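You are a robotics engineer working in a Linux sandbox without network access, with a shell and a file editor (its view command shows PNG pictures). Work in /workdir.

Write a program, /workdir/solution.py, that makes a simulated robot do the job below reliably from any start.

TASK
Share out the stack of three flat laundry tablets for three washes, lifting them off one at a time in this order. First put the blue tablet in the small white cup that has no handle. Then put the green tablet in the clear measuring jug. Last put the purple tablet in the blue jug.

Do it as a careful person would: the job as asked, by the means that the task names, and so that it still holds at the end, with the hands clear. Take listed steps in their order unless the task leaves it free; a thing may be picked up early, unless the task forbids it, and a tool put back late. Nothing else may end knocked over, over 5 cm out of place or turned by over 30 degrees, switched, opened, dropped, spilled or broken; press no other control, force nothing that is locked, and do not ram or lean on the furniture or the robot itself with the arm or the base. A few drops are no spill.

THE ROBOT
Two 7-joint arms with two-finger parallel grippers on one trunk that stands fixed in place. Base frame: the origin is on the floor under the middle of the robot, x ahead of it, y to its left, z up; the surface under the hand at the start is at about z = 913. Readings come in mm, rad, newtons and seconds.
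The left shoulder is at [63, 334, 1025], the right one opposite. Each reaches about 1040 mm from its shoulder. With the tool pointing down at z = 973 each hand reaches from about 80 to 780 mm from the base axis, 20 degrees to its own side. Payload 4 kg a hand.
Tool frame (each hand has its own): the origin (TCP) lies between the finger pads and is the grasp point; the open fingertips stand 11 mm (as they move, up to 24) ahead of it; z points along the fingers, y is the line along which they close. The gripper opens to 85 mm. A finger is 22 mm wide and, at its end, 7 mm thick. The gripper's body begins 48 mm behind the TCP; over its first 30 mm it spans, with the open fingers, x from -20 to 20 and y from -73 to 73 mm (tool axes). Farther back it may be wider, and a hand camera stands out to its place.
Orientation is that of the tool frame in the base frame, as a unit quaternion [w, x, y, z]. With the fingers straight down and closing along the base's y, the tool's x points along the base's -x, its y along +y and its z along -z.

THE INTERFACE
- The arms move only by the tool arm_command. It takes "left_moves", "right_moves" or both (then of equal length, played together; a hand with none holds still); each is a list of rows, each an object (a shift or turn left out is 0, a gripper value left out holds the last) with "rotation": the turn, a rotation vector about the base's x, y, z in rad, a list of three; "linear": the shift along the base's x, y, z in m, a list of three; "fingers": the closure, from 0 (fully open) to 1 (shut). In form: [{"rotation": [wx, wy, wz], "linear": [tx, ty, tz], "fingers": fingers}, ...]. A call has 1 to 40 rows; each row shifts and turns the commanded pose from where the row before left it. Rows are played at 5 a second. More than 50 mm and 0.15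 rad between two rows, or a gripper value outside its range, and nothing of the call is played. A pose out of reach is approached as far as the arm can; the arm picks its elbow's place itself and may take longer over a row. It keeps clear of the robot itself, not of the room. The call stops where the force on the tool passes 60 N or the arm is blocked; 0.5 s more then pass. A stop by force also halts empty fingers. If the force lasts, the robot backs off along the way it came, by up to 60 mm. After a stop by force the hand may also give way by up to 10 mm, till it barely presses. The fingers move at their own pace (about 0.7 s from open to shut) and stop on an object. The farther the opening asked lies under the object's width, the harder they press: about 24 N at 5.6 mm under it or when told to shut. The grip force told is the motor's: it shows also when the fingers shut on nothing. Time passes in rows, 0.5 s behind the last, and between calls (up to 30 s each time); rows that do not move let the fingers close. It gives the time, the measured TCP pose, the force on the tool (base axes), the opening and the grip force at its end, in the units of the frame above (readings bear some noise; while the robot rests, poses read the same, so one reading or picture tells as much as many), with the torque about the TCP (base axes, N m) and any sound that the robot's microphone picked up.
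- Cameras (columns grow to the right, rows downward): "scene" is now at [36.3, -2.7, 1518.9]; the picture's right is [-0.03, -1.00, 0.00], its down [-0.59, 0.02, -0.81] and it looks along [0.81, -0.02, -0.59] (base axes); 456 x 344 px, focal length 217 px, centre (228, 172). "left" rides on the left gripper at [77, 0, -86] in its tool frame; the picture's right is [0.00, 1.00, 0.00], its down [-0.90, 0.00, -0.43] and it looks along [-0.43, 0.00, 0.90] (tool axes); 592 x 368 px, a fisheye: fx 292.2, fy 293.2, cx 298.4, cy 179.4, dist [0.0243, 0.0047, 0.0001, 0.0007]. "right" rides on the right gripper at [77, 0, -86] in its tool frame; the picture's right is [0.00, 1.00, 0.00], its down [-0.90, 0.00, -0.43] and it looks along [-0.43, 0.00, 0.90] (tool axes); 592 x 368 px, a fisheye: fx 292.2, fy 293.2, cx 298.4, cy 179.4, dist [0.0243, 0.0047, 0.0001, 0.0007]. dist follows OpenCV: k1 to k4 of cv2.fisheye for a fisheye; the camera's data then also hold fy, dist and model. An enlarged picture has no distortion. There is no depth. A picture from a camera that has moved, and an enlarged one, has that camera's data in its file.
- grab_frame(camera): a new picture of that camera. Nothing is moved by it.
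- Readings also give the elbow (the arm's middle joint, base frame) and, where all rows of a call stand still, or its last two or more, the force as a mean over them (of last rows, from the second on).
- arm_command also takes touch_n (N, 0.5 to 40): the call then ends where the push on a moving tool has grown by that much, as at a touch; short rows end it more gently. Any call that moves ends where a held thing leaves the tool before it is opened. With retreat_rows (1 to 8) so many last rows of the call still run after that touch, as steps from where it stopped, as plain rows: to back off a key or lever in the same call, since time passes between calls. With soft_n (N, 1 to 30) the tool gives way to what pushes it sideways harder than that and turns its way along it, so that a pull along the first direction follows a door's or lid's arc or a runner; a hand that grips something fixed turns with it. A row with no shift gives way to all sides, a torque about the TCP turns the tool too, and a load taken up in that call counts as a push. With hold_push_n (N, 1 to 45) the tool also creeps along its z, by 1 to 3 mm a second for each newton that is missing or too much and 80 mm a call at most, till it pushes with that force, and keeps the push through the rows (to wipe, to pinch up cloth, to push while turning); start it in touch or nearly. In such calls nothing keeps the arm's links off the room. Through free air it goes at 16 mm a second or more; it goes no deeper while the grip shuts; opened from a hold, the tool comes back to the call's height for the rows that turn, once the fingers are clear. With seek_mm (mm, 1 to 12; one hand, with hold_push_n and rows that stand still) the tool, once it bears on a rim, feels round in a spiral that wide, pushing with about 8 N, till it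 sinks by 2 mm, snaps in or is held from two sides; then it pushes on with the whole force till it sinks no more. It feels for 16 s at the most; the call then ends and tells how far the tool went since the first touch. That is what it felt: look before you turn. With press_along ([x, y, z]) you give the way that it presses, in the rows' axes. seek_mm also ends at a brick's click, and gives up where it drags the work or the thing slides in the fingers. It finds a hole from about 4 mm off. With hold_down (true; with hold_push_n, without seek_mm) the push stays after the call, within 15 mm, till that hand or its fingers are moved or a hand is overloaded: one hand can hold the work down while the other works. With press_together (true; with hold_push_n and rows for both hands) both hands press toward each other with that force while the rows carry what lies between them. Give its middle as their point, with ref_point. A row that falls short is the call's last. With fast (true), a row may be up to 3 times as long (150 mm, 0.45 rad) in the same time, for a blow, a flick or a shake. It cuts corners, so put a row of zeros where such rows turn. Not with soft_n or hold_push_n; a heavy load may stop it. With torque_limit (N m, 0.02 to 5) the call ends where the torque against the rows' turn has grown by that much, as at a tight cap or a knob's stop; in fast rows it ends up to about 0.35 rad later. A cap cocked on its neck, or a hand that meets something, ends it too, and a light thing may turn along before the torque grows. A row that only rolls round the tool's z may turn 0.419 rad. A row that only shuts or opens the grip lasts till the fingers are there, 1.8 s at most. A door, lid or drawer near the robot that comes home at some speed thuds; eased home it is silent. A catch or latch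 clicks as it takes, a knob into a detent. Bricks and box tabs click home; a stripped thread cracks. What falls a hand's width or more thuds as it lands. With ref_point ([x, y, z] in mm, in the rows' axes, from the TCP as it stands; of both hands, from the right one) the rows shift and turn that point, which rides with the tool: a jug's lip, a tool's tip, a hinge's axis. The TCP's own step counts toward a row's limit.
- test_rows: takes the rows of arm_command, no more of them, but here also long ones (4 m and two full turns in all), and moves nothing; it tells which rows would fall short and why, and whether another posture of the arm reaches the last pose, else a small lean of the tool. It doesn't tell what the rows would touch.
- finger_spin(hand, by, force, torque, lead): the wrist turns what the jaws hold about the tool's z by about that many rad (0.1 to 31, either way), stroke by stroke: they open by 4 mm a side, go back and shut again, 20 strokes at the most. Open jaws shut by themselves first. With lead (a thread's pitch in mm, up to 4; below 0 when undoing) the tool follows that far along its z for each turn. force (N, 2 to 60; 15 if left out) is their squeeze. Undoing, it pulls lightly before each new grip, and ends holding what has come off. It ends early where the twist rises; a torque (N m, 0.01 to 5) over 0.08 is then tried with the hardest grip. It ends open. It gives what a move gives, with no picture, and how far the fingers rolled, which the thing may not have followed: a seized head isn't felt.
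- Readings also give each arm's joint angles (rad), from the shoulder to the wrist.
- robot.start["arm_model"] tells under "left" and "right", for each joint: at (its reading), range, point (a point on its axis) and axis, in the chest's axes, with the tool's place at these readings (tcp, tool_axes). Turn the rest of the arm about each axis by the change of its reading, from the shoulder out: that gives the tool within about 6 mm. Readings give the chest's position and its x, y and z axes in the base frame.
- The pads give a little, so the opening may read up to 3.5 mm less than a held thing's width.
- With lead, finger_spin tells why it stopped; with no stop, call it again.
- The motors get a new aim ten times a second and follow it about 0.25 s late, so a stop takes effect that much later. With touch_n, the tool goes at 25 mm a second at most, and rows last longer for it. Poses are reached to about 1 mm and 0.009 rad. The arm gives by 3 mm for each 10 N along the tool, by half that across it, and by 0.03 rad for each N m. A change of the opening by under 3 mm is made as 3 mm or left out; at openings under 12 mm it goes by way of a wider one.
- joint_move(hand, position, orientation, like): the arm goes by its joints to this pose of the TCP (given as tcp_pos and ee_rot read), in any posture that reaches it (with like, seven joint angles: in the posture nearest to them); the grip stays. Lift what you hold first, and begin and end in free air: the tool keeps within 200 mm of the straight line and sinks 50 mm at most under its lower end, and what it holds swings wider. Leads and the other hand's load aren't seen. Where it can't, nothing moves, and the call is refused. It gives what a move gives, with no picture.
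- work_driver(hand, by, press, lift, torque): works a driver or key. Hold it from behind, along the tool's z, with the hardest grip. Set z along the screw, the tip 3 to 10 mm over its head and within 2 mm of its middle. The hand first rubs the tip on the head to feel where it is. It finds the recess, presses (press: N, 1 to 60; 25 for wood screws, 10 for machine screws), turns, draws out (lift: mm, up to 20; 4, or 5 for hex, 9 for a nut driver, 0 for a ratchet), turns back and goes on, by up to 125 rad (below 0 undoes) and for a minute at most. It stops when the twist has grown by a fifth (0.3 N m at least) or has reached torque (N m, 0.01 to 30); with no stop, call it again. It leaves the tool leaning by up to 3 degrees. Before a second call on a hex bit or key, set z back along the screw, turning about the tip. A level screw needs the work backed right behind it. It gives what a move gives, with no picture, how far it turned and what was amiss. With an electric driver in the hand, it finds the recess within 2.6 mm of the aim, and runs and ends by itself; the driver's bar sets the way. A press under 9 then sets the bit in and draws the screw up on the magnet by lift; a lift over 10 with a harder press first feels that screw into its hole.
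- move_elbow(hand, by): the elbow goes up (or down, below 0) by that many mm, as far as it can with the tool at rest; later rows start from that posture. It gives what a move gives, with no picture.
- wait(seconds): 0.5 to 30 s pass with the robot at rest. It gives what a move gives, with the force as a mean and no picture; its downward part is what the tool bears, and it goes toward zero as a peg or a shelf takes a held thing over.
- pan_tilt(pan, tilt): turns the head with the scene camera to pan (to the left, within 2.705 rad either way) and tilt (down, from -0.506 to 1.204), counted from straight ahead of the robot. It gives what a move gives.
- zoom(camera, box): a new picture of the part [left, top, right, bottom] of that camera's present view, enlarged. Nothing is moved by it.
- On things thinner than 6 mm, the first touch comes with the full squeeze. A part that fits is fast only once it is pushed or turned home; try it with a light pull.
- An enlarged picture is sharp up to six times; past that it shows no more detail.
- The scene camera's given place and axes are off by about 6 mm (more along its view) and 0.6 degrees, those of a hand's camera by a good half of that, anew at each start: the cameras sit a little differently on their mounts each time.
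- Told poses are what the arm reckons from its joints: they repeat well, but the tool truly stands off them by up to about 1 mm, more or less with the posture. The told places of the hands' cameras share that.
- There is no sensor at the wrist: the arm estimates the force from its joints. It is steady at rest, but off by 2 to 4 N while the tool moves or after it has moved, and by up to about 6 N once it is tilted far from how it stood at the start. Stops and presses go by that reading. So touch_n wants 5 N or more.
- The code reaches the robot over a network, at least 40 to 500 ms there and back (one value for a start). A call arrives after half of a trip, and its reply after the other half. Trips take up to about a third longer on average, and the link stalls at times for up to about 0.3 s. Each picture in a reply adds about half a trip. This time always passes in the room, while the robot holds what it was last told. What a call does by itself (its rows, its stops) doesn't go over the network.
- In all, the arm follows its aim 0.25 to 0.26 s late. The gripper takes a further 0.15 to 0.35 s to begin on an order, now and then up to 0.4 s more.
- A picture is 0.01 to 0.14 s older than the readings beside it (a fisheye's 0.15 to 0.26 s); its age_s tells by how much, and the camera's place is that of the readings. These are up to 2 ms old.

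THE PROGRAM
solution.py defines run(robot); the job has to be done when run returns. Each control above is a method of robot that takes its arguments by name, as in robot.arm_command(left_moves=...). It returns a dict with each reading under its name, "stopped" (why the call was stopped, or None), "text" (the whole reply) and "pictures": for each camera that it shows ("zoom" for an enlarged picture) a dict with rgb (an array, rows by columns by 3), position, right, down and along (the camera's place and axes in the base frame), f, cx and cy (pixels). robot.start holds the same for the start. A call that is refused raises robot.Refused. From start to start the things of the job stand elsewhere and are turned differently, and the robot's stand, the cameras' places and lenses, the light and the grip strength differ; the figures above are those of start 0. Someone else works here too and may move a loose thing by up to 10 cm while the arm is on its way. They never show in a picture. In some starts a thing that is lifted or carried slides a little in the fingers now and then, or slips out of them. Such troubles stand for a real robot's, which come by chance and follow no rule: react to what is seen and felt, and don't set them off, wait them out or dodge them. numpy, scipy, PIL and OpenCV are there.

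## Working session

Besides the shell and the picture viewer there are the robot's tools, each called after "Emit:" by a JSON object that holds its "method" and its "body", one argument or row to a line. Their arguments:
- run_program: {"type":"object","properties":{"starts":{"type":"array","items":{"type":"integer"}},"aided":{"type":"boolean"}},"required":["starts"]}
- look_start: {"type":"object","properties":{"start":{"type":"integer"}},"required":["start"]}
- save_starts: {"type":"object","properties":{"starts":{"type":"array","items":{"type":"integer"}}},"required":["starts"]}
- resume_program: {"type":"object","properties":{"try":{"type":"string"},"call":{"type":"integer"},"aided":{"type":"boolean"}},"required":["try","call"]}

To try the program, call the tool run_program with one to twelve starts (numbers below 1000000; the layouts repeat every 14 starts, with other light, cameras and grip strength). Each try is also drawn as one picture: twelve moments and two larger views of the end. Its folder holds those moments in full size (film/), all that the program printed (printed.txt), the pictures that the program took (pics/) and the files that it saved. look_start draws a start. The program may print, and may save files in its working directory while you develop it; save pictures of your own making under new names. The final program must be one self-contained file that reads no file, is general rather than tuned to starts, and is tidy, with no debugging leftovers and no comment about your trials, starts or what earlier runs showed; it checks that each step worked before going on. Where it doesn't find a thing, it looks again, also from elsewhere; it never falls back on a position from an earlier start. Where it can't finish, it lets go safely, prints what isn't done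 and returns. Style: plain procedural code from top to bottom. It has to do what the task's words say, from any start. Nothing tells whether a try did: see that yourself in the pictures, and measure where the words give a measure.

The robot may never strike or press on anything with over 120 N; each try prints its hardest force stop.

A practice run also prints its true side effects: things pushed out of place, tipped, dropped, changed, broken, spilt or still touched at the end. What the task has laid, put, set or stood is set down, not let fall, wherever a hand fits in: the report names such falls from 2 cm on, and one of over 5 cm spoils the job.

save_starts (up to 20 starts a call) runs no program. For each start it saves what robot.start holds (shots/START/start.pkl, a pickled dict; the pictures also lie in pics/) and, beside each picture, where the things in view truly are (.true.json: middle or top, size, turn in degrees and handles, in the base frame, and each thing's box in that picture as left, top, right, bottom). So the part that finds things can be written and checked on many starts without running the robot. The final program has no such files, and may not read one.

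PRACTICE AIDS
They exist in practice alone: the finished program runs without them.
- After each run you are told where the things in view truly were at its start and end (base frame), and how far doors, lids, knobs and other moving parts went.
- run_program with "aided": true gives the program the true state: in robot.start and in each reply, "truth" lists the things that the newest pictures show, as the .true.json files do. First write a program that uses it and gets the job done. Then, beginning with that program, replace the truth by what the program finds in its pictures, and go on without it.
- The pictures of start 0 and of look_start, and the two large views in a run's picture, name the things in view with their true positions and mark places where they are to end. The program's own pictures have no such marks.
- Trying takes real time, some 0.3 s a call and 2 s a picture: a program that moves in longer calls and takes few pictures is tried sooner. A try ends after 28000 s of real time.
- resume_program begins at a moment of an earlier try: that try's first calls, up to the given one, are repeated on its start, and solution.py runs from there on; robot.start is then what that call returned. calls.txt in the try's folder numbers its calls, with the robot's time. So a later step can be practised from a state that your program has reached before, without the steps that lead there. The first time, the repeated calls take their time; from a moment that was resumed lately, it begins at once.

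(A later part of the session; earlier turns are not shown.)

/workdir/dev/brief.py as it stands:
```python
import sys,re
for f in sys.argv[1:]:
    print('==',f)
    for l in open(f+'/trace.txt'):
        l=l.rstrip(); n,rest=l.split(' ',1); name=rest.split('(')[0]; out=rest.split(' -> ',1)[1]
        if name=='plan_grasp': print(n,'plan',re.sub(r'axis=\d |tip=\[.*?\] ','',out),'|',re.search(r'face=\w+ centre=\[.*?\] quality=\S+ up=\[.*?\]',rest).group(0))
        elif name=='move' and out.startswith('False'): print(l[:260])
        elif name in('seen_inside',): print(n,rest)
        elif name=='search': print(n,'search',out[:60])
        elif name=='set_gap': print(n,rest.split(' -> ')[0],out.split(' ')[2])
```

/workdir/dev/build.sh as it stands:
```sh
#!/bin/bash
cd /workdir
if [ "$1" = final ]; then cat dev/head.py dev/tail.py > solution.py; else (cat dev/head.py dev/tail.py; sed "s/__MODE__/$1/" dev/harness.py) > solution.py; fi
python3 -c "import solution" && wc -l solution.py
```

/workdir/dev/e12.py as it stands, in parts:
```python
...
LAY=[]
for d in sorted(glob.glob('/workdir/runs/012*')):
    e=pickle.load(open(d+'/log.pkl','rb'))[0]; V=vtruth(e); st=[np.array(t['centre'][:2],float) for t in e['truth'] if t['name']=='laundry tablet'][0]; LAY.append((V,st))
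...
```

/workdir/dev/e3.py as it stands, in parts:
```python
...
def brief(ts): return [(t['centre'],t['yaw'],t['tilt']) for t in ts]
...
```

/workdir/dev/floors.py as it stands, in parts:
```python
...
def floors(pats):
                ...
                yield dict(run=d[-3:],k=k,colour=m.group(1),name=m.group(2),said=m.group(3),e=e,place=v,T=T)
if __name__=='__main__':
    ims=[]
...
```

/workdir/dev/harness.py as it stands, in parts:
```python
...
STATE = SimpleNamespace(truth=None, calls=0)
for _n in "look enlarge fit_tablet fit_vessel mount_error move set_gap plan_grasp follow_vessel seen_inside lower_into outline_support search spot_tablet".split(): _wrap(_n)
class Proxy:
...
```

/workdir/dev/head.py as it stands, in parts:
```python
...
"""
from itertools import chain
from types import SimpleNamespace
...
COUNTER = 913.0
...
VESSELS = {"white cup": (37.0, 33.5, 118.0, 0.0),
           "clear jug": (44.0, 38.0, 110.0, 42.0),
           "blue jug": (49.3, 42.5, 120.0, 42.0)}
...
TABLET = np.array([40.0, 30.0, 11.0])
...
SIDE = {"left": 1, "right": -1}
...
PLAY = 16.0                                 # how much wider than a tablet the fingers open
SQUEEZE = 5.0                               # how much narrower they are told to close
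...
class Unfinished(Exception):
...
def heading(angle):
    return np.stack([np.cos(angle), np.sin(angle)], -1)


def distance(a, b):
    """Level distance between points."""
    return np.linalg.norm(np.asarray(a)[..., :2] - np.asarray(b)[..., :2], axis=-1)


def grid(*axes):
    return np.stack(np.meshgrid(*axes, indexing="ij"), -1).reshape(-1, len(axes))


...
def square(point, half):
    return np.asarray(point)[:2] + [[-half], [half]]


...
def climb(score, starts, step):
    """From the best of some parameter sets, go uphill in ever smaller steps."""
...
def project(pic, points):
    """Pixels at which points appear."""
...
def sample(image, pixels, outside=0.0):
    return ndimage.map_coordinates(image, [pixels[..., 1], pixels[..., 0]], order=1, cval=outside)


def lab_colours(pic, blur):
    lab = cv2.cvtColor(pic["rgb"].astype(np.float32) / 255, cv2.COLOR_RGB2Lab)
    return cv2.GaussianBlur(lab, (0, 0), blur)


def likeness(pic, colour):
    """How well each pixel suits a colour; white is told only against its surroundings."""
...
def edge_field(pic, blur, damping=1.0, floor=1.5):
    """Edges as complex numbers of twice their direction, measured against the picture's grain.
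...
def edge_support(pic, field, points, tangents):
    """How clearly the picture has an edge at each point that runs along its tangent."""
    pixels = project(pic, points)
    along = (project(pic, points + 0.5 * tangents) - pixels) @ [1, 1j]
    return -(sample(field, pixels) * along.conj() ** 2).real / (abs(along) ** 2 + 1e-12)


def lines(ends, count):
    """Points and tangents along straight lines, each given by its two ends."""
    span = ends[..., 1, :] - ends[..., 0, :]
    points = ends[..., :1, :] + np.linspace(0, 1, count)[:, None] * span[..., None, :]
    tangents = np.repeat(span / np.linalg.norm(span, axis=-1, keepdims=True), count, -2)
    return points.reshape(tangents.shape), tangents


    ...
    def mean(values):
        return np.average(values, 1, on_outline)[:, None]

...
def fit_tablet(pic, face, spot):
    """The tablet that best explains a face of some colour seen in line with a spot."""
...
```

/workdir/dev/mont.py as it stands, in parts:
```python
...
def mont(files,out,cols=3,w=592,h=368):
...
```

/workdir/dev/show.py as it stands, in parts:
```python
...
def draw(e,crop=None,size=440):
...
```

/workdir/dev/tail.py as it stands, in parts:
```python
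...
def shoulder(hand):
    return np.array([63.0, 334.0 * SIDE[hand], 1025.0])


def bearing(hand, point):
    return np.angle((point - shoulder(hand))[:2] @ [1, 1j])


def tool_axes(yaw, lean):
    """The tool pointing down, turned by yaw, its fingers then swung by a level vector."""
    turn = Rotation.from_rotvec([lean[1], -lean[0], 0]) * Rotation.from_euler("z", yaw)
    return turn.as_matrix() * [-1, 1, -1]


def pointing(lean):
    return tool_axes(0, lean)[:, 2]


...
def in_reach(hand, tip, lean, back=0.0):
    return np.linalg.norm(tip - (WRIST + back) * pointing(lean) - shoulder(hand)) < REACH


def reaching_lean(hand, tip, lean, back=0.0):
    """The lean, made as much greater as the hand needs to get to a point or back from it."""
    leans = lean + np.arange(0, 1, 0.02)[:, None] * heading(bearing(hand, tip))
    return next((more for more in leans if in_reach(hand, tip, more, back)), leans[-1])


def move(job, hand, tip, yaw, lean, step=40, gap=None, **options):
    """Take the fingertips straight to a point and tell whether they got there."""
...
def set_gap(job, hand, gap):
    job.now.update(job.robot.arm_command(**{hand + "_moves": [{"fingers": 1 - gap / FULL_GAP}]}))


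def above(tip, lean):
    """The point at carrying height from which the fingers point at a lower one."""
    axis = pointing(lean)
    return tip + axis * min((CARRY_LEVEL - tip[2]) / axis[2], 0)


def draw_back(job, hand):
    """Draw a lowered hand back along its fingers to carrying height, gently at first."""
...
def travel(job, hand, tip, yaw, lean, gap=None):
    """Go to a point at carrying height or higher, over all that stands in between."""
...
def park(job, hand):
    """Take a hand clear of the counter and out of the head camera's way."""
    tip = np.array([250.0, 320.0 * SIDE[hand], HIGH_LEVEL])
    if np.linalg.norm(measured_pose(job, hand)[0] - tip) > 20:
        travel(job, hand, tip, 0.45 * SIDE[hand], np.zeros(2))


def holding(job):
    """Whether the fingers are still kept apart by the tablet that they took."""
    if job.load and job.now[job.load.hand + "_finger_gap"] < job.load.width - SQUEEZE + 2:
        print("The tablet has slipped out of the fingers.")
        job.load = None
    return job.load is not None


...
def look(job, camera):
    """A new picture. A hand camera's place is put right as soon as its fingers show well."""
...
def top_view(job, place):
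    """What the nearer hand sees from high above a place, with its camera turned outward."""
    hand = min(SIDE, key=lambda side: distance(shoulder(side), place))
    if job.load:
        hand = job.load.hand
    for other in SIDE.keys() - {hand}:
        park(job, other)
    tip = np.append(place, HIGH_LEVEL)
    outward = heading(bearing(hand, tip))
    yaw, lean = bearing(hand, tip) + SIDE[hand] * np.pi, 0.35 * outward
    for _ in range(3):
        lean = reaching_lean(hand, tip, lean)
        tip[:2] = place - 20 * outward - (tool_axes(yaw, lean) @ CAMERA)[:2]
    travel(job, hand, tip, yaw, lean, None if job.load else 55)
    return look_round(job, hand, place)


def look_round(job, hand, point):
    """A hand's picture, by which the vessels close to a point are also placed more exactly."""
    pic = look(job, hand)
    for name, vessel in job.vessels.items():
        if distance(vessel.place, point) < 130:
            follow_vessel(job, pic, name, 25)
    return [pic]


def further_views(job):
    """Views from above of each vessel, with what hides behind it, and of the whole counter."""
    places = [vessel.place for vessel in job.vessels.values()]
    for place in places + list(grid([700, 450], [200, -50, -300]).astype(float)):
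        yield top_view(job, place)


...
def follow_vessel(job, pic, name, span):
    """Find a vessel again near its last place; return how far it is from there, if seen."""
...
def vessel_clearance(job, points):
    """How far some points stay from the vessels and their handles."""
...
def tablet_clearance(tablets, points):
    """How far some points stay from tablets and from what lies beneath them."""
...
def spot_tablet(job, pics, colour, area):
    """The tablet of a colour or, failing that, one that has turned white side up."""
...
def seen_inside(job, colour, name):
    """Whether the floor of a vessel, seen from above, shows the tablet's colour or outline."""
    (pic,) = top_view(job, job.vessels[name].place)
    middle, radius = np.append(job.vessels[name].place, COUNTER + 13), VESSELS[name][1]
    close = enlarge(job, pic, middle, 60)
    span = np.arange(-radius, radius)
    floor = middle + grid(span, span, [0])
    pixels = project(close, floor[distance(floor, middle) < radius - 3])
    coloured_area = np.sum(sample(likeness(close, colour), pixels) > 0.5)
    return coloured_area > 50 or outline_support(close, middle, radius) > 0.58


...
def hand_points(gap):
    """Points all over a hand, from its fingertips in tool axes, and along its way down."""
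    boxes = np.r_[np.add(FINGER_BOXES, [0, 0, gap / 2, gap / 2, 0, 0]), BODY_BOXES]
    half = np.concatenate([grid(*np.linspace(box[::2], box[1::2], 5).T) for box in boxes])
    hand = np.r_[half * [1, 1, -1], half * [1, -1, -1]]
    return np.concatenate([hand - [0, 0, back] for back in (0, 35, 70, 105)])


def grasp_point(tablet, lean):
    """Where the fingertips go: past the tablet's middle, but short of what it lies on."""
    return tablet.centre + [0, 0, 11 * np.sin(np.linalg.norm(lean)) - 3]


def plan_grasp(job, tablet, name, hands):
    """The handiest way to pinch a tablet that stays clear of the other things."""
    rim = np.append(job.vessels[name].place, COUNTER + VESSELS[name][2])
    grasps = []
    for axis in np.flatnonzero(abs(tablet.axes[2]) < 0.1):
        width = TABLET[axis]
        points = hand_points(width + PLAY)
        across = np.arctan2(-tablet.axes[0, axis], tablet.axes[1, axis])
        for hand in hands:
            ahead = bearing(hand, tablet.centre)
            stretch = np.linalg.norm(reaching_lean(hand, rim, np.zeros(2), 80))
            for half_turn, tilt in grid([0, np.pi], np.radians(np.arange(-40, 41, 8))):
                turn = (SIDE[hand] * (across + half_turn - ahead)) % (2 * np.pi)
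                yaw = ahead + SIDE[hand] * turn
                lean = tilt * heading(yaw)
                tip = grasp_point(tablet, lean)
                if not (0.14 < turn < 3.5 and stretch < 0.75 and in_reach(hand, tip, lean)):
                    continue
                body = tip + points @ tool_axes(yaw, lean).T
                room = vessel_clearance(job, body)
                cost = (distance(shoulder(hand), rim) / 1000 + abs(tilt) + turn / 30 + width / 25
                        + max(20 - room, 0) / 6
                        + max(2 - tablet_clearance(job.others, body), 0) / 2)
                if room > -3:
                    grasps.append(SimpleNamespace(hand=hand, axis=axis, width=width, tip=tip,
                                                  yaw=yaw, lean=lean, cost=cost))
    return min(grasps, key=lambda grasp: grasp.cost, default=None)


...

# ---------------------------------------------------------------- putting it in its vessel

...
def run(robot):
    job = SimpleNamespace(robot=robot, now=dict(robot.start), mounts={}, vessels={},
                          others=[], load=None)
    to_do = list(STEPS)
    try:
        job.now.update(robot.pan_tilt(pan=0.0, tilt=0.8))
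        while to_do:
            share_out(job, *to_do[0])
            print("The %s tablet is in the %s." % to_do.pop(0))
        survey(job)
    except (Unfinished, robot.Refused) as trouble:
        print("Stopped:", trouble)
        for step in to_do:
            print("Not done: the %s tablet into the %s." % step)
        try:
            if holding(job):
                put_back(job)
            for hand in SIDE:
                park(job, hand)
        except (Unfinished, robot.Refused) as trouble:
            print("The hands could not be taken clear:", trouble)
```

```bash
cd /workdir && python3 - <<'E'
s=open('dev/tail.py').read()
def cut(a,b,new):
    global s
    i=s.index(a); j=s.index(b,i); s=s[:i]+new+s[j:]
cut('def plan_grasp','# ---------------------------------------------------------------- putting it','''def pinches(tablet):
    """Width, opening, yaw and skew of the ways to close the fingers across a tablet."""
    for axis in np.flatnonzero(abs(tablet.axes[2]) < 0.1):
        across = np.arctan2(-tablet.axes[0, axis], tablet.axes[1, axis])
        for half_turn, skew in grid([0, np.pi], [0, -0.2, 0.2, -0.4, 0.4]):
            yield TABLET[axis], TABLET[axis] + PLAY + 20 * abs(skew), across + half_turn + skew, skew


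def alike(grasp, other):
    return (grasp.hand == other.hand and grasp.gap == other.gap and abs(grasp.yaw - other.yaw) < 0.3
            and distance(above(grasp.tip, grasp.lean), above(other.tip, other.lean)) < 30)


def plan_grasp(job, tablet, name):
    """The handiest way to pinch a tablet that stays clear of things and has not just failed."""
    rim = np.append(job.vessels[name].place, COUNTER + VESSELS[name][2])
    hands = [hand for hand in SIDE
             if np.linalg.norm(reaching_lean(hand, rim, np.zeros(2), 80)) < 0.75]
    grasps = []
    for width, gap, across, skew in pinches(tablet):
        points = hand_points(gap)
        for hand, tilt in product(hands, np.radians(np.arange(-40, 41, 8))):
            ahead = bearing(hand, tablet.centre)
            turn = (SIDE[hand] * (across - ahead)) % (2 * np.pi)
            yaw = ahead + SIDE[hand] * turn
            lean = tilt * heading(yaw)
            tip = grasp_point(tablet, lean)
            if not (0.14 < turn < 3.5 and in_reach(hand, tip, lean)):
                continue
            body = tip + points @ tool_axes(yaw, lean).T
            room = vessel_clearance(job, body)
            grasp = SimpleNamespace(hand=hand, width=width, gap=gap, tip=tip, yaw=yaw, lean=lean)
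            grasp.cost = (distance(shoulder(hand), rim) / 1000 + width / 25
                          + abs(tilt) + turn / 30 + 5 * abs(skew)
                          + max(20 - room, 0) / 6
                          + max(2 - tablet_clearance(job.others, body), 0) / 2
                          + sum(alike(grasp, miss) for miss in job.misses) / 2)
            if room > -3:
                grasps.append(grasp)
    return min(grasps, key=lambda grasp: grasp.cost, default=None)


def hover(job, tablet, colour, name):
    """Line a hand up over the tablet until its camera agrees; return tablet and grasp."""
    grasp = plan_grasp(job, tablet, name)
    if grasp is None:
        hand = min(SIDE, key=lambda side: distance(shoulder(side), tablet.centre))
        grasp = SimpleNamespace(hand=hand, gap=60, tip=tablet.centre, lean=np.zeros(2),
                                yaw=bearing(hand, tablet.centre) + SIDE[hand] * np.pi / 2)
    for _ in range(5):
        aimed = grasp
        clear_way(job, aimed.hand)
        travel(job, aimed.hand, above(aimed.tip, aimed.lean), aimed.yaw, aimed.lean, aimed.gap)
        pic = look_round(job, aimed.hand, aimed.tip)
        tablet = spot_tablet(job, [pic], colour, square(aimed.tip, 130))
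        grasp = tablet and plan_grasp(job, tablet, name)
        if grasp is None:
            break
        if alike(grasp, aimed):
            return tablet, grasp
    return None, aimed


def close_in(job, tablet, grasp):
    """Lower the open fingers round the tablet in stages, aiming anew at each."""
    for back, step, options in 2 * [(35, 30, {})] + 3 * [(0, 5, {"touch_n": 8})]:
        grasp.tip = grasp_point(tablet, grasp.lean)
        stage = grasp.tip - back * pointing(grasp.lean)
        if not move(job, grasp.hand, stage, grasp.yaw, grasp.lean, step, **options):
            return False
        if back == 0 and tablet.face == "white":
            return True                     # a white face does not show in the hand's shadow
        seen = fit_tablet(look(job, grasp.hand), tablet.face, tablet.centre + 3 * tablet.axes[:, 2])
        shift, tablet = np.linalg.norm(seen.centre - tablet.centre), seen
        if tablet.quality < 0.25 or shift > 16 + back / 3:
            return False
        if back == 0 and shift < 6:
            return True
    return False


def pick_up(job, tablet, colour, name):
    """Lift the tablet and note it as the load, or else note the grasp that failed."""
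    tablet, grasp = hover(job, tablet, colour, name)
    if tablet is not None and close_in(job, tablet, grasp):
        set_gap(job, grasp.hand, grasp.width - SQUEEZE)
        if abs(job.now[grasp.hand + "_finger_gap"] - grasp.width) < 3:
            job.load, job.misses = grasp, []
            draw_back(job, grasp.hand)
            return
        set_gap(job, grasp.hand, grasp.gap)
    job.misses.append(grasp)


''')
s=s.replace('''def holding(job):''','''def clear_way(job, hand):
    park(job, "right" if hand == "left" else "left")


def holding(job):''')
s=s.replace('''    for other in SIDE.keys() - {hand}:
        park(job, other)
    tip = np.append(place''','''    clear_way(job, hand)
    tip = np.append(place''')
s=s.replace('''            follow_vessel(job, pic, name, 25)
    return [pic]''','''            follow_vessel(job, pic, name, 25)
    return pic''')
s=s.replace("yield top_view(job, place)","yield [top_view(job, place)]")
s=s.replace("(pic,) = top_view(","pic = top_view(")
s=s.replace("others=[], load=None)","others=[], misses=[], load=None)")
open('dev/tail.py','w').write(s)
h=open('dev/head.py').read()
h=h.replace("from itertools import chain","from itertools import chain, product")
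open('dev/head.py','w').write(h)
h=open('dev/harness.py').read()
h=h.replace("seen_inside lower_into","seen_inside close_in lower_into")
open('dev/harness.py','w').write(h)
b=open('dev/brief.py').read()
b=b.replace("in('seen_inside',): print(n,rest)","in('seen_inside',): print(n,rest)\n        elif name in('close_in','lower_into'): print(n,name,out)")
open('dev/brief.py','w').write(b)
E
dev/build.sh flip
```

```text
903 solution.py
```

Emit:
{"method": "run_program", "body": {
  "starts": [350,351,352,353,354,356],
  "aided": true
}}

```text
start 350: the program ran to its end; ended at 268 s after 208 calls; force stops 0; side effects: none; picture: runs/014_start350/film.png
truly, at the start (base frame, mm): laundry tablet middle [530.0, 20.0, 940.0], turned 180.0 degrees; dosing cup middle [850.0, 248.0, 972.0], turned 180.0 degrees; laundry tablet middle [530.0, 20.0, 929.0], turned 180.0 degrees; measuring jug middle [771.0, 10.0, 968.0], turned -154.0 degrees; laundry tablet middle [530.0, 20.0, 918.0], turned 180.0 degrees; catch jug middle [789.0, -205.0, 973.0], turned -36.0 degrees
truly, at the end (base frame, mm): dosing cup middle [851.0, 248.0, 972.0], turned 180.0 degrees; laundry tablet middle [785.0, 26.0, 922.0], turned 137.0 degrees; measuring jug middle [772.0, 9.0, 968.0], turned -154.0 degrees; laundry tablet middle [780.0, -192.0, 922.0], turned 6.0 degrees; catch jug middle [789.0, -205.0, 973.0], turned -36.0 degrees
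truly, parts that move: cold tap handle turns from 0 (shut) to 180 (open) degrees: 0 at the start, 0 to 0 on the way, 0 at the end; detergent drawer slides from 0 (shut) to 150 (open) mm: 0 at the start, 0 to 0 on the way, 0 at the end; washer spin speed button slides from 0 (shut) to 3 (open) mm: -0 at the start, -0 to -0 on the way, -0 at the end; washer extra rinse button slides from 0 (shut) to 3 (open) mm: -0 at the start, -0 to -0 on the way, -0 at the end; washer start button slides from 0 (shut) to 3 (open) mm: -0 at the start, -0 to -0 on the way, -0 at the end; stain remover trigger turns from 0 (shut) to 24 (open) degrees: -0 at the start, -0 to -0 on the way, -0 at the end; hot tap handle turns from 0 (shut) to 180 (open) degrees: 0 at the start, 0 to 0 on the way, 0 at the end; washer programme dial turns from 0 (shut) to 300 (open) degrees: 0 at the start, 0 to 0 on the way, 0 at the end
 [dropped blue: flip at [ 495 -128 1060]]
The tablet has slipped out of the fingers.
The blue tablet is in the white cup.
 [dropped green: flip at [ 463  -29 1048]]
The tablet has slipped out of the fingers.
The green tablet is in the clear jug.
 [dropped purple: flip at [ 502  118 1009]]
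The tablet has slipped out of the fingers.
The purple tablet is in the blue jug.

start 351: the program ran to its end; ended at 382 s after 323 calls; force stops 0; side effects: none; picture: runs/014_start351/film.png
truly, at the start (base frame, mm): laundry tablet middle [480.0, 20.0, 940.0], turned 180.0 degrees; dosing cup middle [576.0, 209.0, 972.0], turned -77.0 degrees; laundry tablet middle [480.0, 20.0, 929.0], turned 180.0 degrees; measuring jug middle [707.0, 79.0, 968.0], turned 90.0 degrees; laundry tablet middle [480.0, 20.0, 918.0], turned 180.0 degrees; catch jug middle [686.0, -308.0, 973.0], turned -65.0 degrees; cold tap handle middle [724.0, 290.0, 1038.0], turned to 0.0 degrees (shut 0.0, open 180.0)
truly, at the end (base frame, mm): laundry tablet middle [576.0, 215.0, 922.0], turned 27.0 degrees; dosing cup middle [575.0, 210.0, 972.0], turned -78.0 degrees; laundry tablet middle [706.0, 52.0, 922.0], turned 117.0 degrees; measuring jug middle [707.0, 78.0, 968.0], turned 90.0 degrees; laundry tablet middle [687.0, -285.0, 922.0], turned 177.0 degrees; catch jug middle [686.0, -308.0, 973.0], turned -65.0 degrees
truly, parts that move: cold tap handle turns from 0 (shut) to 180 (open) degrees: 0 at the start, 0 to 0 on the way, 0 at the end; detergent drawer slides from 0 (shut) to 150 (open) mm: 0 at the start, 0 to 0 on the way, 0 at the end; washer extra rinse button slides from 0 (shut) to 3 (open) mm: -0 at the start, -0 to -0 on the way, -0 at the end; stain remover trigger turns from 0 (shut) to 24 (open) degrees: -0 at the start, -0 to -0 on the way, -0 at the end; hot tap handle turns from 0 (shut) to 180 (open) degrees: 0 at the start, 0 to 0 on the way, 0 at the end; washer programme dial turns from 0 (shut) to 300 (open) degrees: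 0 at the start, 0 to 0 on the way, 0 at the end
 [dropped blue: flip at [ 492 -129 1044]]
The tablet has slipped out of the fingers.
The blue tablet is in the white cup.
 [dropped green: flip at [ 452  103 1028]]
The tablet has slipped out of the fingers.
The green tablet is in the clear jug.
 [dropped purple: flip at [ 509  -97 1015]]
The tablet has slipped out of the fingers.
The purple tablet is in the blue jug.

start 352: the program ran to its end; ended at 496 s after 361 calls; force stops 0; side effects: none; picture: runs/014_start352/film.png
truly, at the start (base frame, mm): laundry tablet middle [480.0, 20.0, 940.0], turned 180.0 degrees; dosing cup middle [779.0, 35.0, 972.0], turned 80.0 degrees; laundry tablet middle [480.0, 20.0, 929.0], turned 180.0 degrees; measuring jug middle [552.0, 156.0, 968.0], turned 175.0 degrees; laundry tablet middle [480.0, 20.0, 918.0], turned 180.0 degrees; catch jug middle [568.0, -319.0, 973.0], turned 39.0 degrees; cold tap handle middle [724.0, 290.0, 1038.0], turned to 0.0 degrees (shut 0.0, open 180.0)
truly, at the end (base frame, mm): dosing cup middle [778.0, 33.0, 972.0], turned 81.0 degrees; laundry tablet middle [579.0, 175.0, 922.0], turned -5.0 degrees; measuring jug middle [559.0, 163.0, 968.0], turned 175.0 degrees; laundry tablet middle [541.0, -335.0, 922.0], turned 130.0 degrees; catch jug middle [569.0, -320.0, 973.0], turned 39.0 degrees
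truly, parts that move: cold tap handle turns from 0 (shut) to 180 (open) degrees: 0 at the start, 0 to 0 on the way, 0 at the end; detergent drawer slides from 0 (shut) to 150 (open) mm: 0 at the start, 0 to 0 on the way, 0 at the end; washer spin speed button slides from 0 (shut) to 3 (open) mm: -0 at the start, -0 to -0 on the way, -0 at the end; washer extra rinse button slides from 0 (shut) to 3 (open) mm: -0 at the start, -0 to -0 on the way, -0 at the end; washer start button slides from 0 (shut) to 3 (open) mm: -0 at the start, -0 to -0 on the way, -0 at the end; stain remover trigger turns from 0 (shut) to 24 (open) degrees: -0 at the start, -0 to -0 on the way, -0 at the end; hot tap handle turns from 0 (shut) to 180 (open) degrees: 0 at the start, 0 to 0 on the way, 0 at the end
 [dropped blue: flip at [ 556 -113 1029]]
The tablet has slipped out of the fingers.
The blue tablet is in the white cup.
 [dropped green: flip at [ 509  -52 1025]]
The tablet has slipped out of the fingers.
The tablet has slipped out of the fingers.
The green tablet is in the clear jug.
 [dropped purple: flip at [ 492  -87 1019]]
The tablet has slipped out of the fingers.
The purple tablet is in the blue jug.

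start 353: the program ran to its end; ended at 272 s after 220 calls; force stops 0; side effects: none; picture: runs/014_start353/film.png
truly, at the start (base frame, mm): laundry tablet middle [530.0, 70.0, 940.0], turned 180.0 degrees; dosing cup middle [835.0, 272.0, 972.0], turned -68.0 degrees; laundry tablet middle [530.0, 70.0, 929.0], turned 180.0 degrees; measuring jug middle [791.0, -121.0, 968.0], turned 129.0 degrees; laundry tablet middle [530.0, 70.0, 918.0], turned 180.0 degrees; catch jug middle [728.0, 101.0, 973.0], turned 110.0 degrees
truly, at the end (base frame, mm): dosing cup middle [835.0, 272.0, 972.0], turned -66.0 degrees; laundry tablet middle [530.0, 70.0, 929.0], turned 180.0 degrees; measuring jug middle [791.0, -121.0, 968.0], turned 129.0 degrees; laundry tablet middle [530.0, 70.0, 918.0], turned 180.0 degrees; catch jug middle [728.0, 101.0, 973.0], turned 110.0 degrees
truly, parts that move: cold tap handle turns from 0 (shut) to 180 (open) degrees: 0 at the start, 0 to 0 on the way, 0 at the end; detergent drawer slides from 0 (shut) to 150 (open) mm: 0 at the start, 0 to 0 on the way, 0 at the end; washer spin speed button slides from 0 (shut) to 3 (open) mm: -0 at the start, -0 to -0 on the way, -0 at the end; washer extra rinse button slides from 0 (shut) to 3 (open) mm: -0 at the start, -0 to -0 on the way, -0 at the end; stain remover trigger turns from 0 (shut) to 24 (open) degrees: -0 at the start, -0 to -0 on the way, -0 at the end; hot tap handle turns from 0 (shut) to 180 (open) degrees: 0 at the start, 0 to 0 on the way, 0 at the end; washer start button slides from 0 (shut) to 3 (open) mm: -0 at the start, -0 to -0 on the way, -0 at the end; washer programme dial turns from 0 (shut) to 300 (open) degrees: 0 at the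 start, 0 to 0 on the way, 0 at the end
 [dropped blue: flip at [ 606  -28 1052]]
The tablet has slipped out of the fingers.
Stopped: the blue tablet could not be brought to the white cup
Not done: the blue tablet into the white cup.
Not done: the green tablet into the clear jug.
Not done: the purple tablet into the blue jug.

start 354: the program ran to its end; ended at 451 s after 381 calls; force stops 0; side effects: none; picture: runs/014_start354/film.png
truly, at the start (base frame, mm): laundry tablet middle [530.0, 20.0, 940.0], turned 180.0 degrees; dosing cup middle [658.0, 135.0, 972.0], turned 52.0 degrees; laundry tablet middle [530.0, 20.0, 929.0], turned 180.0 degrees; measuring jug middle [684.0, -33.0, 968.0], turned -152.0 degrees; laundry tablet middle [530.0, 20.0, 918.0], turned 180.0 degrees; catch jug middle [820.0, -209.0, 973.0], turned 164.0 degrees
truly, at the end (base frame, mm): laundry tablet middle [651.0, 143.0, 922.0], turned -18.0 degrees; dosing cup middle [651.0, 145.0, 972.0], turned 57.0 degrees; laundry tablet middle [709.0, -14.0, 922.0], turned -59.0 degrees; measuring jug middle [685.0, -33.0, 968.0], turned -153.0 degrees; laundry tablet middle [862.0, -214.0, 932.0], turned -106.0 degrees; catch jug middle [819.0, -209.0, 973.0], turned 164.0 degrees
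truly, parts that move: cold tap handle turns from 0 (shut) to 180 (open) degrees: 0 at the start, 0 to 0 on the way, 0 at the end; detergent drawer slides from 0 (shut) to 150 (open) mm: 0 at the start, 0 to 0 on the way, 0 at the end; washer spin speed button slides from 0 (shut) to 3 (open) mm: -0 at the start, -0 to -0 on the way, -0 at the end; washer extra rinse button slides from 0 (shut) to 3 (open) mm: -0 at the start, -0 to -0 on the way, -0 at the end; stain remover trigger turns from 0 (shut) to 24 (open) degrees: -0 at the start, -0 to -0 on the way, -0 at the end; hot tap handle turns from 0 (shut) to 180 (open) degrees: 0 at the start, 0 to 0 on the way, 0 at the end; washer start button slides from 0 (shut) to 3 (open) mm: -0 at the start, -0 to -0 on the way, -0 at the end; washer programme dial turns from 0 (shut) to 300 (open) degrees: 0 at the start, 0 to 0 on the way, 0 at the end
 [dropped blue: flip at [ 447   87 1038]]
The tablet has slipped out of the fingers.
The blue tablet is in the white cup.
 [dropped green: flip at [ 570 -211 1048]]
The tablet has slipped out of the fingers.
The green tablet is in the clear jug.
 [dropped purple: flip at [ 462 -200 1009]]
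The tablet has slipped out of the fingers.
The purple tablet is in the blue jug.

start 356: the program ran to its end; ended at 298 s after 244 calls; force stops 0; side effects: none; picture: runs/014_start356/film.png
truly, at the start (base frame, mm): laundry tablet middle [480.0, 20.0, 940.0], turned 180.0 degrees; dosing cup middle [586.0, 203.0, 972.0], turned 161.0 degrees; laundry tablet middle [480.0, 20.0, 929.0], turned 180.0 degrees; measuring jug middle [555.0, -169.0, 968.0], turned 145.0 degrees; laundry tablet middle [480.0, 20.0, 918.0], turned 180.0 degrees; catch jug middle [688.0, -343.0, 973.0], turned 133.0 degrees
truly, at the end (base frame, mm): laundry tablet middle [588.0, 194.0, 922.0], turned 20.0 degrees; dosing cup middle [587.0, 201.0, 972.0], turned 161.0 degrees; laundry tablet middle [570.0, -182.0, 922.0], turned -103.0 degrees; measuring jug middle [560.0, -172.0, 968.0], turned 143.0 degrees; laundry tablet middle [709.0, -342.0, 922.0], turned -114.0 degrees; catch jug middle [688.0, -343.0, 973.0], turned 133.0 degrees
truly, parts that move: cold tap handle turns from 0 (shut) to 180 (open) degrees: 0 at the start, 0 to 0 on the way, 0 at the end; detergent drawer slides from 0 (shut) to 150 (open) mm: 0 at the start, 0 to 0 on the way, 0 at the end; washer spin speed button slides from 0 (shut) to 3 (open) mm: -0 at the start, -0 to -0 on the way, -0 at the end; washer extra rinse button slides from 0 (shut) to 3 (open) mm: -0 at the start, -0 to -0 on the way, -0 at the end; stain remover trigger turns from 0 (shut) to 24 (open) degrees: -0 at the start, -0 to -0 on the way, -0 at the end; hot tap handle turns from 0 (shut) to 180 (open) degrees: 0 at the start, 0 to 0 on the way, 0 at the end
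 [dropped blue: flip at [ 553   22 1048]]
The tablet has slipped out of the fingers.
The blue tablet is in the white cup.
 [dropped green: flip at [ 612    7 1028]]
The tablet has slipped out of the fingers.
The green tablet is in the clear jug.
 [dropped purple: flip at [ 618    8 1020]]
The tablet has slipped out of the fingers.
The purple tablet is in the blue jug.
```

```bash
cd /workdir; ls runs | tail -8; python3 dev/brief.py runs/014_start353 | cut -c1-200 | head -24; echo; for s in 350 351 352 354 356; do echo "$s: $(python3 dev/brief.py runs/014_start$s | awk '$2=="search"{printf " S(%s)",substr($3,7)} $2=="close_in"{printf " c%s",substr($3,1,1)} $2=="lower_into"{printf " l%s",substr($3,1,1)} $2~/^seen_inside/{printf " i%s |",substr($NF,1,1)}')"; done; grep -h "held thing left" runs/014*/trace.txt | cut -c1-220
```

```text
013_start354
013_start355
014_start350
014_start351
014_start352
014_start353
014_start354
014_start356
== runs/014_start353
10 search {face=blue centre=[557.0, 70.9, 940.5] quality=1.00 up=[0.0,
10 plan {hand=left width=30.00 gap=46.00 yaw=-0.00 lean=[0.0, -0.0] cost=2.03} | face=blue centre=[557.0, 70.9, 940.5] quality=1.00 up=[0.0, 0.0, 1.0]
13 plan {hand=left width=30.00 gap=46.00 yaw=0.01 lean=[0.0, 0.0] cost=2.03} | face=blue centre=[532.7, 69.2, 940.5] quality=1.00 up=[0.0, 0.0, 1.0]
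19 close_in True
20 set_gap(left,25.00) 29.9
25 set_gap(left,38.00) 38.1
27 set_gap(left,25.00) 25.2
27 lower_into False
32 seen_inside(blue,white cup) -> False
54 search {face=blue centre=[639.7, -77.9, 929.5] quality=1.00 up=[0.0
54 plan {hand=left width=30.00 gap=46.00 yaw=0.37 lean=[0.26, 0.1] cost=2.28} | face=blue centre=[639.7, -77.9, 929.5] quality=1.00 up=[0.0, 0.0, 1.0]
57 plan {hand=left width=30.00 gap=46.00 yaw=0.39 lean=[0.13, 0.05] cost=2.15} | face=blue centre=[626.0, -76.0, 918.5] quality=1.00 up=[0.0, 0.0, 1.0]
63 close_in True
64 set_gap(left,25.00) 29.9
72 lower_into True
73 set_gap(left,34.50) 34.0
79 seen_inside(blue,white cup) -> False
101 search {face=blue centre=[703.6, 156.8, 929.0] quality=0.74 up=[0.0
101 plan {hand=left width=40.00 gap=56.00 yaw=0.34 lean=[0.66, 0.24] cost=3.58} | face=blue centre=[703.6, 156.8, 929.0] quality=0.74 up=[0.0, 0.94, 0.34]
122 search {face=blue centre=[312.6, -322.5, 933.0] quality=0.66 up=[-1
122 plan {hand=left width=11.00 gap=27.00 yaw=0.85 lean=[-0.19, -0.21] cost=1.60} | face=blue centre=[312.6, -322.5, 933.0] quality=0.66 up=[-1.0, 0.0, 0.0]
125 move(left,[316.3, -235.7, 1230.0],0.85,[-0.13, -0.34],40,None) -> False gap 27.2 stop None at [310.6, -233.6, 1239.3] elbow [213.1, 153.1, 1374.2]
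126 move(left,[250.0, 320.0, 1230.0],0.45,[0.0, 0.0],40,None) -> False gap 27.2 stop None at [256.8, 317.8, 1221.3] elbow [-33.0, 355.9, 1434.1]

350:  S(blue) cT lF iF | S(blue) cT lT iT | S(green) cT lF iF | S(white) cT lT iT | S(purple) cT lF iF | S(purple) cT lT iT |
351:  S(blue) cT lF iF | S(white) S(white) cT lT iT | S(green) cT lF iF | S(white) cF S(white) cT lT iT | S(purple) cT lF iF | S(white) cT lT iT |
352:  S(blue) cT lF iF | S(white) cT lT iF | S() S(green) cT lF iF | S(green) cT lF iT | S(purple) cT lF iF | S(purple) S(purple) cT lT iT |
354:  S(blue) cT lF iF | S(blue) cF S(blue) cF S(blue) cF S(blue) cF S(blue) cT lT iT | S(green) cT lF iF | S(white) S(white) S(white) cF S(white) cT lT iT | S(purple) cT lF iF | S(purple) cT lT iT |
356:  S(blue) cT lF iF | S(blue) cT lT iT | S(green) cT lF iF | S(green) cT lT iT | S(purple) cT lF iF | S(purple) cT lT iT |
238 move(right,[577.6, 160.8, 1001.0],0.60,[0.22, 0.21],5,None) -> False gap 23.2 stop stopped in row 11 (right hand): the held thing left the tool; the commanded pose is now the measured one at [576.7, 159.6, 1006.5] el
```

```bash
cd /workdir && grep -h outline_support runs/014_start35[23]/trace.txt | cut -c1-100; grep -E "^(3[5-9]|[4-9][0-9]|1[0-3][0-9]) (fit_tablet.*face=blue|move.*False|close_in|plan)" runs/014_start354/trace.txt | sed -E 's/\(\{face.*-> / -> /' | cut -c1-210 | head -24; cat > /tmp/v.py <<'E'
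import sys,pickle,re; sys.path.insert(0,'/workdir/dev')
from show import *
from floors import floors
ims=[]
for f in floors(['014_start352','014_start353']):
    if f['colour']=='blue' and f['k']==2:
        ims.append((255*(f['e']['pic']['rgb'][...,::-1]/255)**0.6).astype(np.uint8))
L=pickle.load(open('/workdir/runs/014_start353/log.pkl','rb')); n=0; seen=[]
for e in L:
    if e['call']>80 and e.get('fits') and e['fits'][0][0]=='blue' and e['fits'][0][2]['quality']>0.4:
        c=e['fits'][0][2]['centre']; print(e['call'],c.round(),round(e['fits'][0][2]['quality'],2))
        if all(distance(c,s)>20 for s in seen): seen.append(c); ims.append(draw(e,90))
L=pickle.load(open('/workdir/runs/014_start354/log.pkl','rb'))
ims+=[draw(e,70) for e in L if 40<e['call']<62 and e.get('fits') and e['fits'][0][0]=='blue'][:4]
mont(ims[:8],'/workdir/view/a.png',4,400,400)
E
python3 /tmp/v.py
```

```text
36 outline_support(pic16,[780.4, 35.8, 926.0],33.50) -> 0.22
80 outline_support(pic43,[779.9, 35.0, 926.0],33.50) -> 0.50
209 outline_support(pic140,[571.8, 158.1, 926.0],38.00) -> 0.26
245 outline_support(pic160,[580.4, 165.0, 926.0],38.00) -> 0.95
279 outline_support(pic177,[550.2, -329.6, 926.0],42.50) -> 0.39
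32 outline_support(pic13,[846.1, 265.8, 926.0],33.50) -> 0.22
79 outline_support(pic42,[836.6, 269.9, 926.0],33.50) -> 0.40
44 fit_tablet(pic23,blue,[468.0, 10.0, 924.0]) -> {face=blue centre=[462.5, 8.7, 933.0] quality=0.86 up=[-1.0, 0.0, 0.0] x=[0.0, 0.0]}
44 plan_grasp -> {hand=left width=11.00 gap=27.00 tip=[462.5, 8.7, 930.0] yaw=2.09 lean=[-0.0, 0.0] cost=1.15}
48 fit_tablet(pic26,blue,[470.5, 18.7, 924.0]) -> {face=blue centre=[475.3, 14.6, 933.0] quality=0.73 up=[-1.0, 0.0, 0.0] x=[-0.0, -0.0]}
48 plan_grasp -> {hand=left width=11.00 gap=27.00 tip=[475.3, 14.6, 930.0] yaw=2.04 lean=[-0.0, 0.0] cost=1.14}
50 fit_tablet(pic27,blue,[472.6, 13.2, 933.0]) -> {face=blue centre=[466.1, 17.0, 933.0] quality=0.90 up=[-1.0, 0.0, 0.0] x=[0.0, 0.0]}
52 fit_tablet(pic28,blue,[468.9, 18.0, 933.0]) -> {face=blue centre=[475.4, 18.7, 933.0] quality=0.92 up=[-1.0, 0.0, 0.0] x=[-0.0, -0.0]}
53 move(left,[475.4, 18.7, 930.0],2.04,[-0.0, 0.0],5,None) -> False gap 27.3 stop stopped in row 6 (left hand): the force on the tool changed by as much as was asked; the commanded pose now lies on the row's li
53 close_in -> False
57 move(left,[250.0, 320.0, 1230.0],0.45,[0.0, 0.0],40,None) -> False gap 27.3 stop None at [420.4, 55.2, 1227.7] elbow [189.9, 221.0, 1410.1]
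66 fit_tablet(pic37,blue,[468.0, 10.0, 924.0]) -> {face=blue centre=[463.0, 8.3, 933.0] quality=0.89 up=[-1.0, 0.0, 0.0] x=[0.0, 0.0]}
66 plan_grasp -> {hand=right width=11.00 gap=27.00 tip=[463.0, 8.3, 930.0] yaw=-1.05 lean=[0.0, -0.0] cost=1.24}
71 fit_tablet(pic40,blue,[473.0, 10.3, 924.0]) -> {face=blue centre=[476.2, 13.4, 933.0] quality=0.67 up=[-1.0, 0.0, 0.0] x=[-0.0, -0.0]}
71 plan_grasp -> {hand=right width=11.00 gap=27.00 tip=[476.2, 13.4, 930.0] yaw=-1.25 lean=[0.0, -0.0] cost=1.25}
73 fit_tablet(pic41,blue,[473.4, 12.4, 933.0]) -> {face=blue centre=[467.6, 10.8, 933.0] quality=0.97 up=[-1.0, 0.0, 0.0] x=[0.0, 0.0]}
75 fit_tablet(pic42,blue,[470.4, 12.0, 933.0]) -> {face=blue centre=[477.8, 11.1, 933.0] quality=0.87 up=[-1.0, 0.0, 0.0] x=[-0.0, -0.0]}
76 move(right,[477.8, 11.1, 930.0],-1.25,[0.0, -0.0],5,None) -> False gap 26.9 stop stopped in row 5 (right hand): the force on the tool changed by as much as was asked; the commanded pose now lies on the row's
76 close_in -> False
79 move(right,[425.2, -28.7, 1230.0],-1.26,[0.0, 0.01],40,None) -> False gap 26.9 stop None at [427.9, -26.7, 1224.0] elbow [219.1, -221.0, 1399.1]
89 fit_tablet(pic51,blue,[470.0, 10.0, 924.0]) -> {face=blue centre=[463.4, 8.2, 933.0] quality=0.89 up=[-1.0, 0.0, 0.0] x=[0.0, 0.0]}
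89 plan_grasp -> {hand=left width=11.00 gap=27.00 tip=[463.4, 8.2, 933.0] yaw=2.09 lean=[0.14, -0.24] cost=1.43}
93 fit_tablet(pic54,blue,[473.4, 10.2, 924.0]) -> {face=blue centre=[476.4, 13.5, 933.0] quality=0.74 up=[-1.0, 0.0, 0.0] x=[-0.0, -0.0]}
93 plan_grasp -> {hand=left width=11.00 gap=27.00 tip=[476.4, 13.5, 933.0] yaw=2.03 lean=[0.12, -0.25] cost=1.42}
95 fit_tablet(pic55,blue,[473.7, 12.2, 933.0]) -> {face=blue centre=[470.5, 12.1, 933.0] quality=0.89 up=[-1.0, 0.0, 0.0] x=[0.0, 0.0]}
97 fit_tablet(pic56,blue,[473.3, 13.1, 933.0]) -> {face=blue centre=[476.8, 14.8, 933.0] quality=0.83 up=[-1.0, 0.0, 0.0] x=[-0.0, -0.0]}
97 [704. 157. 929.] 0.74
98 [ 320. -326.  928.] 0.42
121 [ 313. -322.  933.] 0.66
142 [704. 157. 929.] 0.71
143 [ 311. -323.  933.] 0.68
166 [704. 157. 929.] 0.74
167 [ 314. -321.  928.] 0.42
191 [ 309. -326.  928.] 0.85
212 [704. 157. 929.] 0.75
213 [ 314. -322.  933.] 0.74
```

View /workdir/view/a.png

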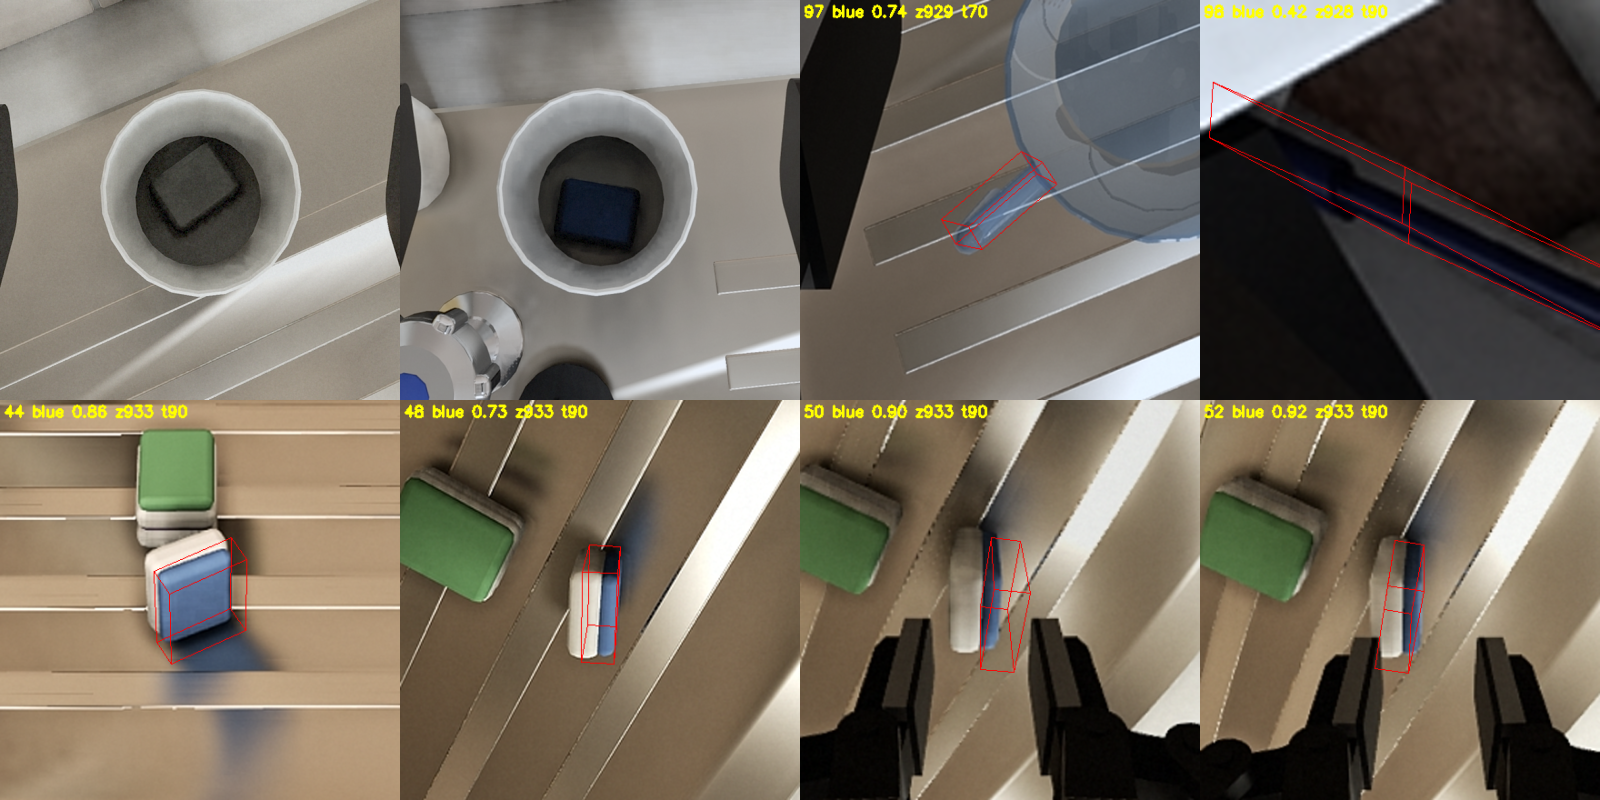

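```bash
cd /workdir && cat > dev/e14.py <<'E'
import sys,pickle,glob,re; sys.path.insert(0,'/workdir/dev')
from head import *
from floors import floors
from multiprocessing import Pool
COL={'white cup':'blue','clear jug':'green','blue jug':'purple'}
F=[]
FULL={('352',2),('353',2)}
for f in floors(['011*','013*','014*']):
    if f['run'] in('325',) or (f['run']=='322' and f['name']=='clear jug'): continue
    T=[t['tilt'] for t in f['T']]
    if not f['e']['truth']: T=[-1] if f['said']=='True' else ([180] if (f['run'],f['k']) in FULL else [])
    F.append((f['run'],f['name'],f['e']['pic'],f['place'],T))
for d in sorted(glob.glob('/workdir/runs/012*')):
    for e in pickle.load(open(d+'/log.pkl','rb')):
        if e['tag'].startswith('floor'): F.append((d[-3:],e['tag'][6:],e['pic'],e['spot'],[]))
def disc(pic,place,name):
    r=VESSELS[name][1]; span=np.arange(-r,r); m=np.append(place,COUNTER+13); fl=m+grid(span,span,[0]); return project(pic,fl[distance(fl,m)<r-3])
def grey(pic): return dict(pic,rgb=np.repeat(pic['rgb'].mean(2,keepdims=True),3,2))
def osup(pic,middle,radius,blur,off,fl):
    field = edge_field(pic, blur,1,fl)
    sides = np.array([[[-0.75, 1, 0], [0.75, 1, 0]], [[1, -0.65, 0], [1, 0.65, 0]]])
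    points, tangents = lines(np.r_[sides, -sides] * (TABLET / 2 +off), 8)
    def score(poses):
        to_base = Rotation.from_euler("z", -poses[:, 2:]).as_matrix()
        centres = middle + poses[:, None] * [1, 1, 0]
        by_side = edge_support(pic, field, centres + points @ to_base, tangents @ to_base).reshape(-1, 4, 8).mean(2)
        return (by_side.mean(1) + by_side.min(1)) / 2
    span = np.arange(-radius, radius, 1.2); poses = grid(span, span, np.radians(np.arange(0, 180, 5)))
    return climb(score, poses[distance(poses, [0, 0]) < radius - 14], [0.6, 0.6, 0.04])[1]
CFG=[(2.5,-0.4,1.5),(3.5,-0.4,1.5),(3.5,-1,1.5),(3.5,-1,0.7),(5,-1,1.5),(2.5,-1,0.7)]
def job(i):
    run,name,pic,place,T=F[i]
    if T and T[0]<150: return None
    return [round(float(osup(grey(pic),np.append(place,COUNTER+13),VESSELS[name][1],*c)),2) for c in CFG]
if __name__=='__main__':
    for run,name,pic,place,T in F:
        px=disc(pic,place,name); lab=lab_colours(pic,2); v=np.stack([sample(lab[...,k],px) for k in range(3)],1)
        gain=110/np.median(sample(pic['rgb'].mean(2),px)); p2=dict(pic,rgb=np.clip(cv2.GaussianBlur(pic['rgb'].astype(np.float32),(0,0),2)*max(gain,1),0,255))
        a,b=[(sample(likeness(p,COL[name]),px)>0.5).sum() for p in (pic,p2)]
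        if name=='white cup' and T and T[0]<150:
            m=np.median(v[v[:,2]<np.percentile(v[:,2],25)],0); print(run,T,a,b,'L %.0f c %.0f h %.0f'%(m[0],np.hypot(m[1],m[2]),np.degrees(np.arctan2(m[2],m[1]))%360),end='; ')
        elif (not T and max(a,b)>3) or (T and T[0]<150 and min(a,b)<300): print('\n!',run,name,T,a,b)
    R=Pool(2).map(job,range(len(F))); print()
    for k,c in enumerate(CFG):
        S=[(r[k],f[0],f[1][:2],f[4]) for r,f in zip(R,F) if r]
        print(c,'full',sorted(s[:3] for s in S if s[3])[:5],'\n   empty',sorted((s[:3] for s in S if not s[3]),reverse=True)[:4],'cup',max(s[0] for s in S if not s[3] and s[2]=='wh'))
E
time python3 dev/e14.py
```

```text
320 [1] 808 997 L 4 c 7 h 279; 
! 320 clear jug [90] 165 164
322 [0] 809 1012 L 3 c 7 h 277; 323 [0] 432 966 L 4 c 6 h 278; 352 [0] 137 835 L 2 c 4 h 278; 354 [0] 364 835 L 3 c 4 h 272; 355 [0] 857 940 L 6 c 9 h 277; 350 [0] 578 980 L 3 c 5 h 277; 353 [0] 1 838 L 1 c 3 h 277; 354 [0] 218 932 L 2 c 3 h 271; 
! 354 blue jug [90] 266 258
356 [0] 753 956 L 4 c 6 h 274; 
(2.5, -0.4, 1.5) full [(0.58, '352', 'wh'), (0.59, '324', 'wh'), (0.67, '351', 'wh'), (0.8, '350', 'cl'), (0.82, '321', 'wh')] 
   empty [(0.47, '335', 'bl'), (0.46, '350', 'bl'), (0.46, '332', 'cl'), (0.45, '323', 'bl')] cup 0.43
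(3.5, -0.4, 1.5) full [(0.54, '352', 'wh'), (0.56, '324', 'wh'), (0.66, '351', 'wh'), (0.72, '321', 'wh'), (0.83, '350', 'cl')] 
   empty [(0.47, '332', 'cl'), (0.43, '321', 'wh'), (0.42, '350', 'bl'), (0.42, '335', 'bl')] cup 0.43
(3.5, -1, 1.5) full [(0.53, '352', 'wh'), (0.6, '324', 'wh'), (0.82, '351', 'wh'), (0.89, '350', 'cl'), (0.92, '321', 'wh')] 
   empty [(0.44, '350', 'bl'), (0.44, '332', 'cl'), (0.43, '335', 'bl'), (0.41, '340', 'cl')] cup 0.36
(3.5, -1, 0.7) full [(0.66, '352', 'wh'), (0.72, '324', 'wh'), (0.86, '351', 'wh'), (0.9, '350', 'cl'), (0.94, '321', 'wh')] 
   empty [(0.53, '332', 'cl'), (0.51, '350', 'bl'), (0.48, '352', 'cl'), (0.47, '333', 'bl')] cup 0.43
(5, -1, 1.5) full [(0.47, '324', 'wh'), (0.57, '352', 'wh'), (0.73, '351', 'wh'), (0.77, '350', 'cl'), (0.87, '321', 'wh')] 
   empty [(0.43, '332', 'cl'), (0.4, '332', 'bl'), (0.39, '335', 'bl'), (0.38, '339', 'cl')] cup 0.37
(2.5, -1, 0.7) full [(0.68, '352', 'wh'), (0.75, '324', 'wh'), (0.88, '351', 'wh'), (0.96, '321', 'wh'), (0.96, '350', 'cl')] 
   empty [(0.6, '350', 'bl'), (0.54, '333', 'bl'), (0.54, '332', 'cl'), (0.52, '340', 'cl')] cup 0.45
real	1m16.679s
user	2m0.532s
sys	0m13.086s
```

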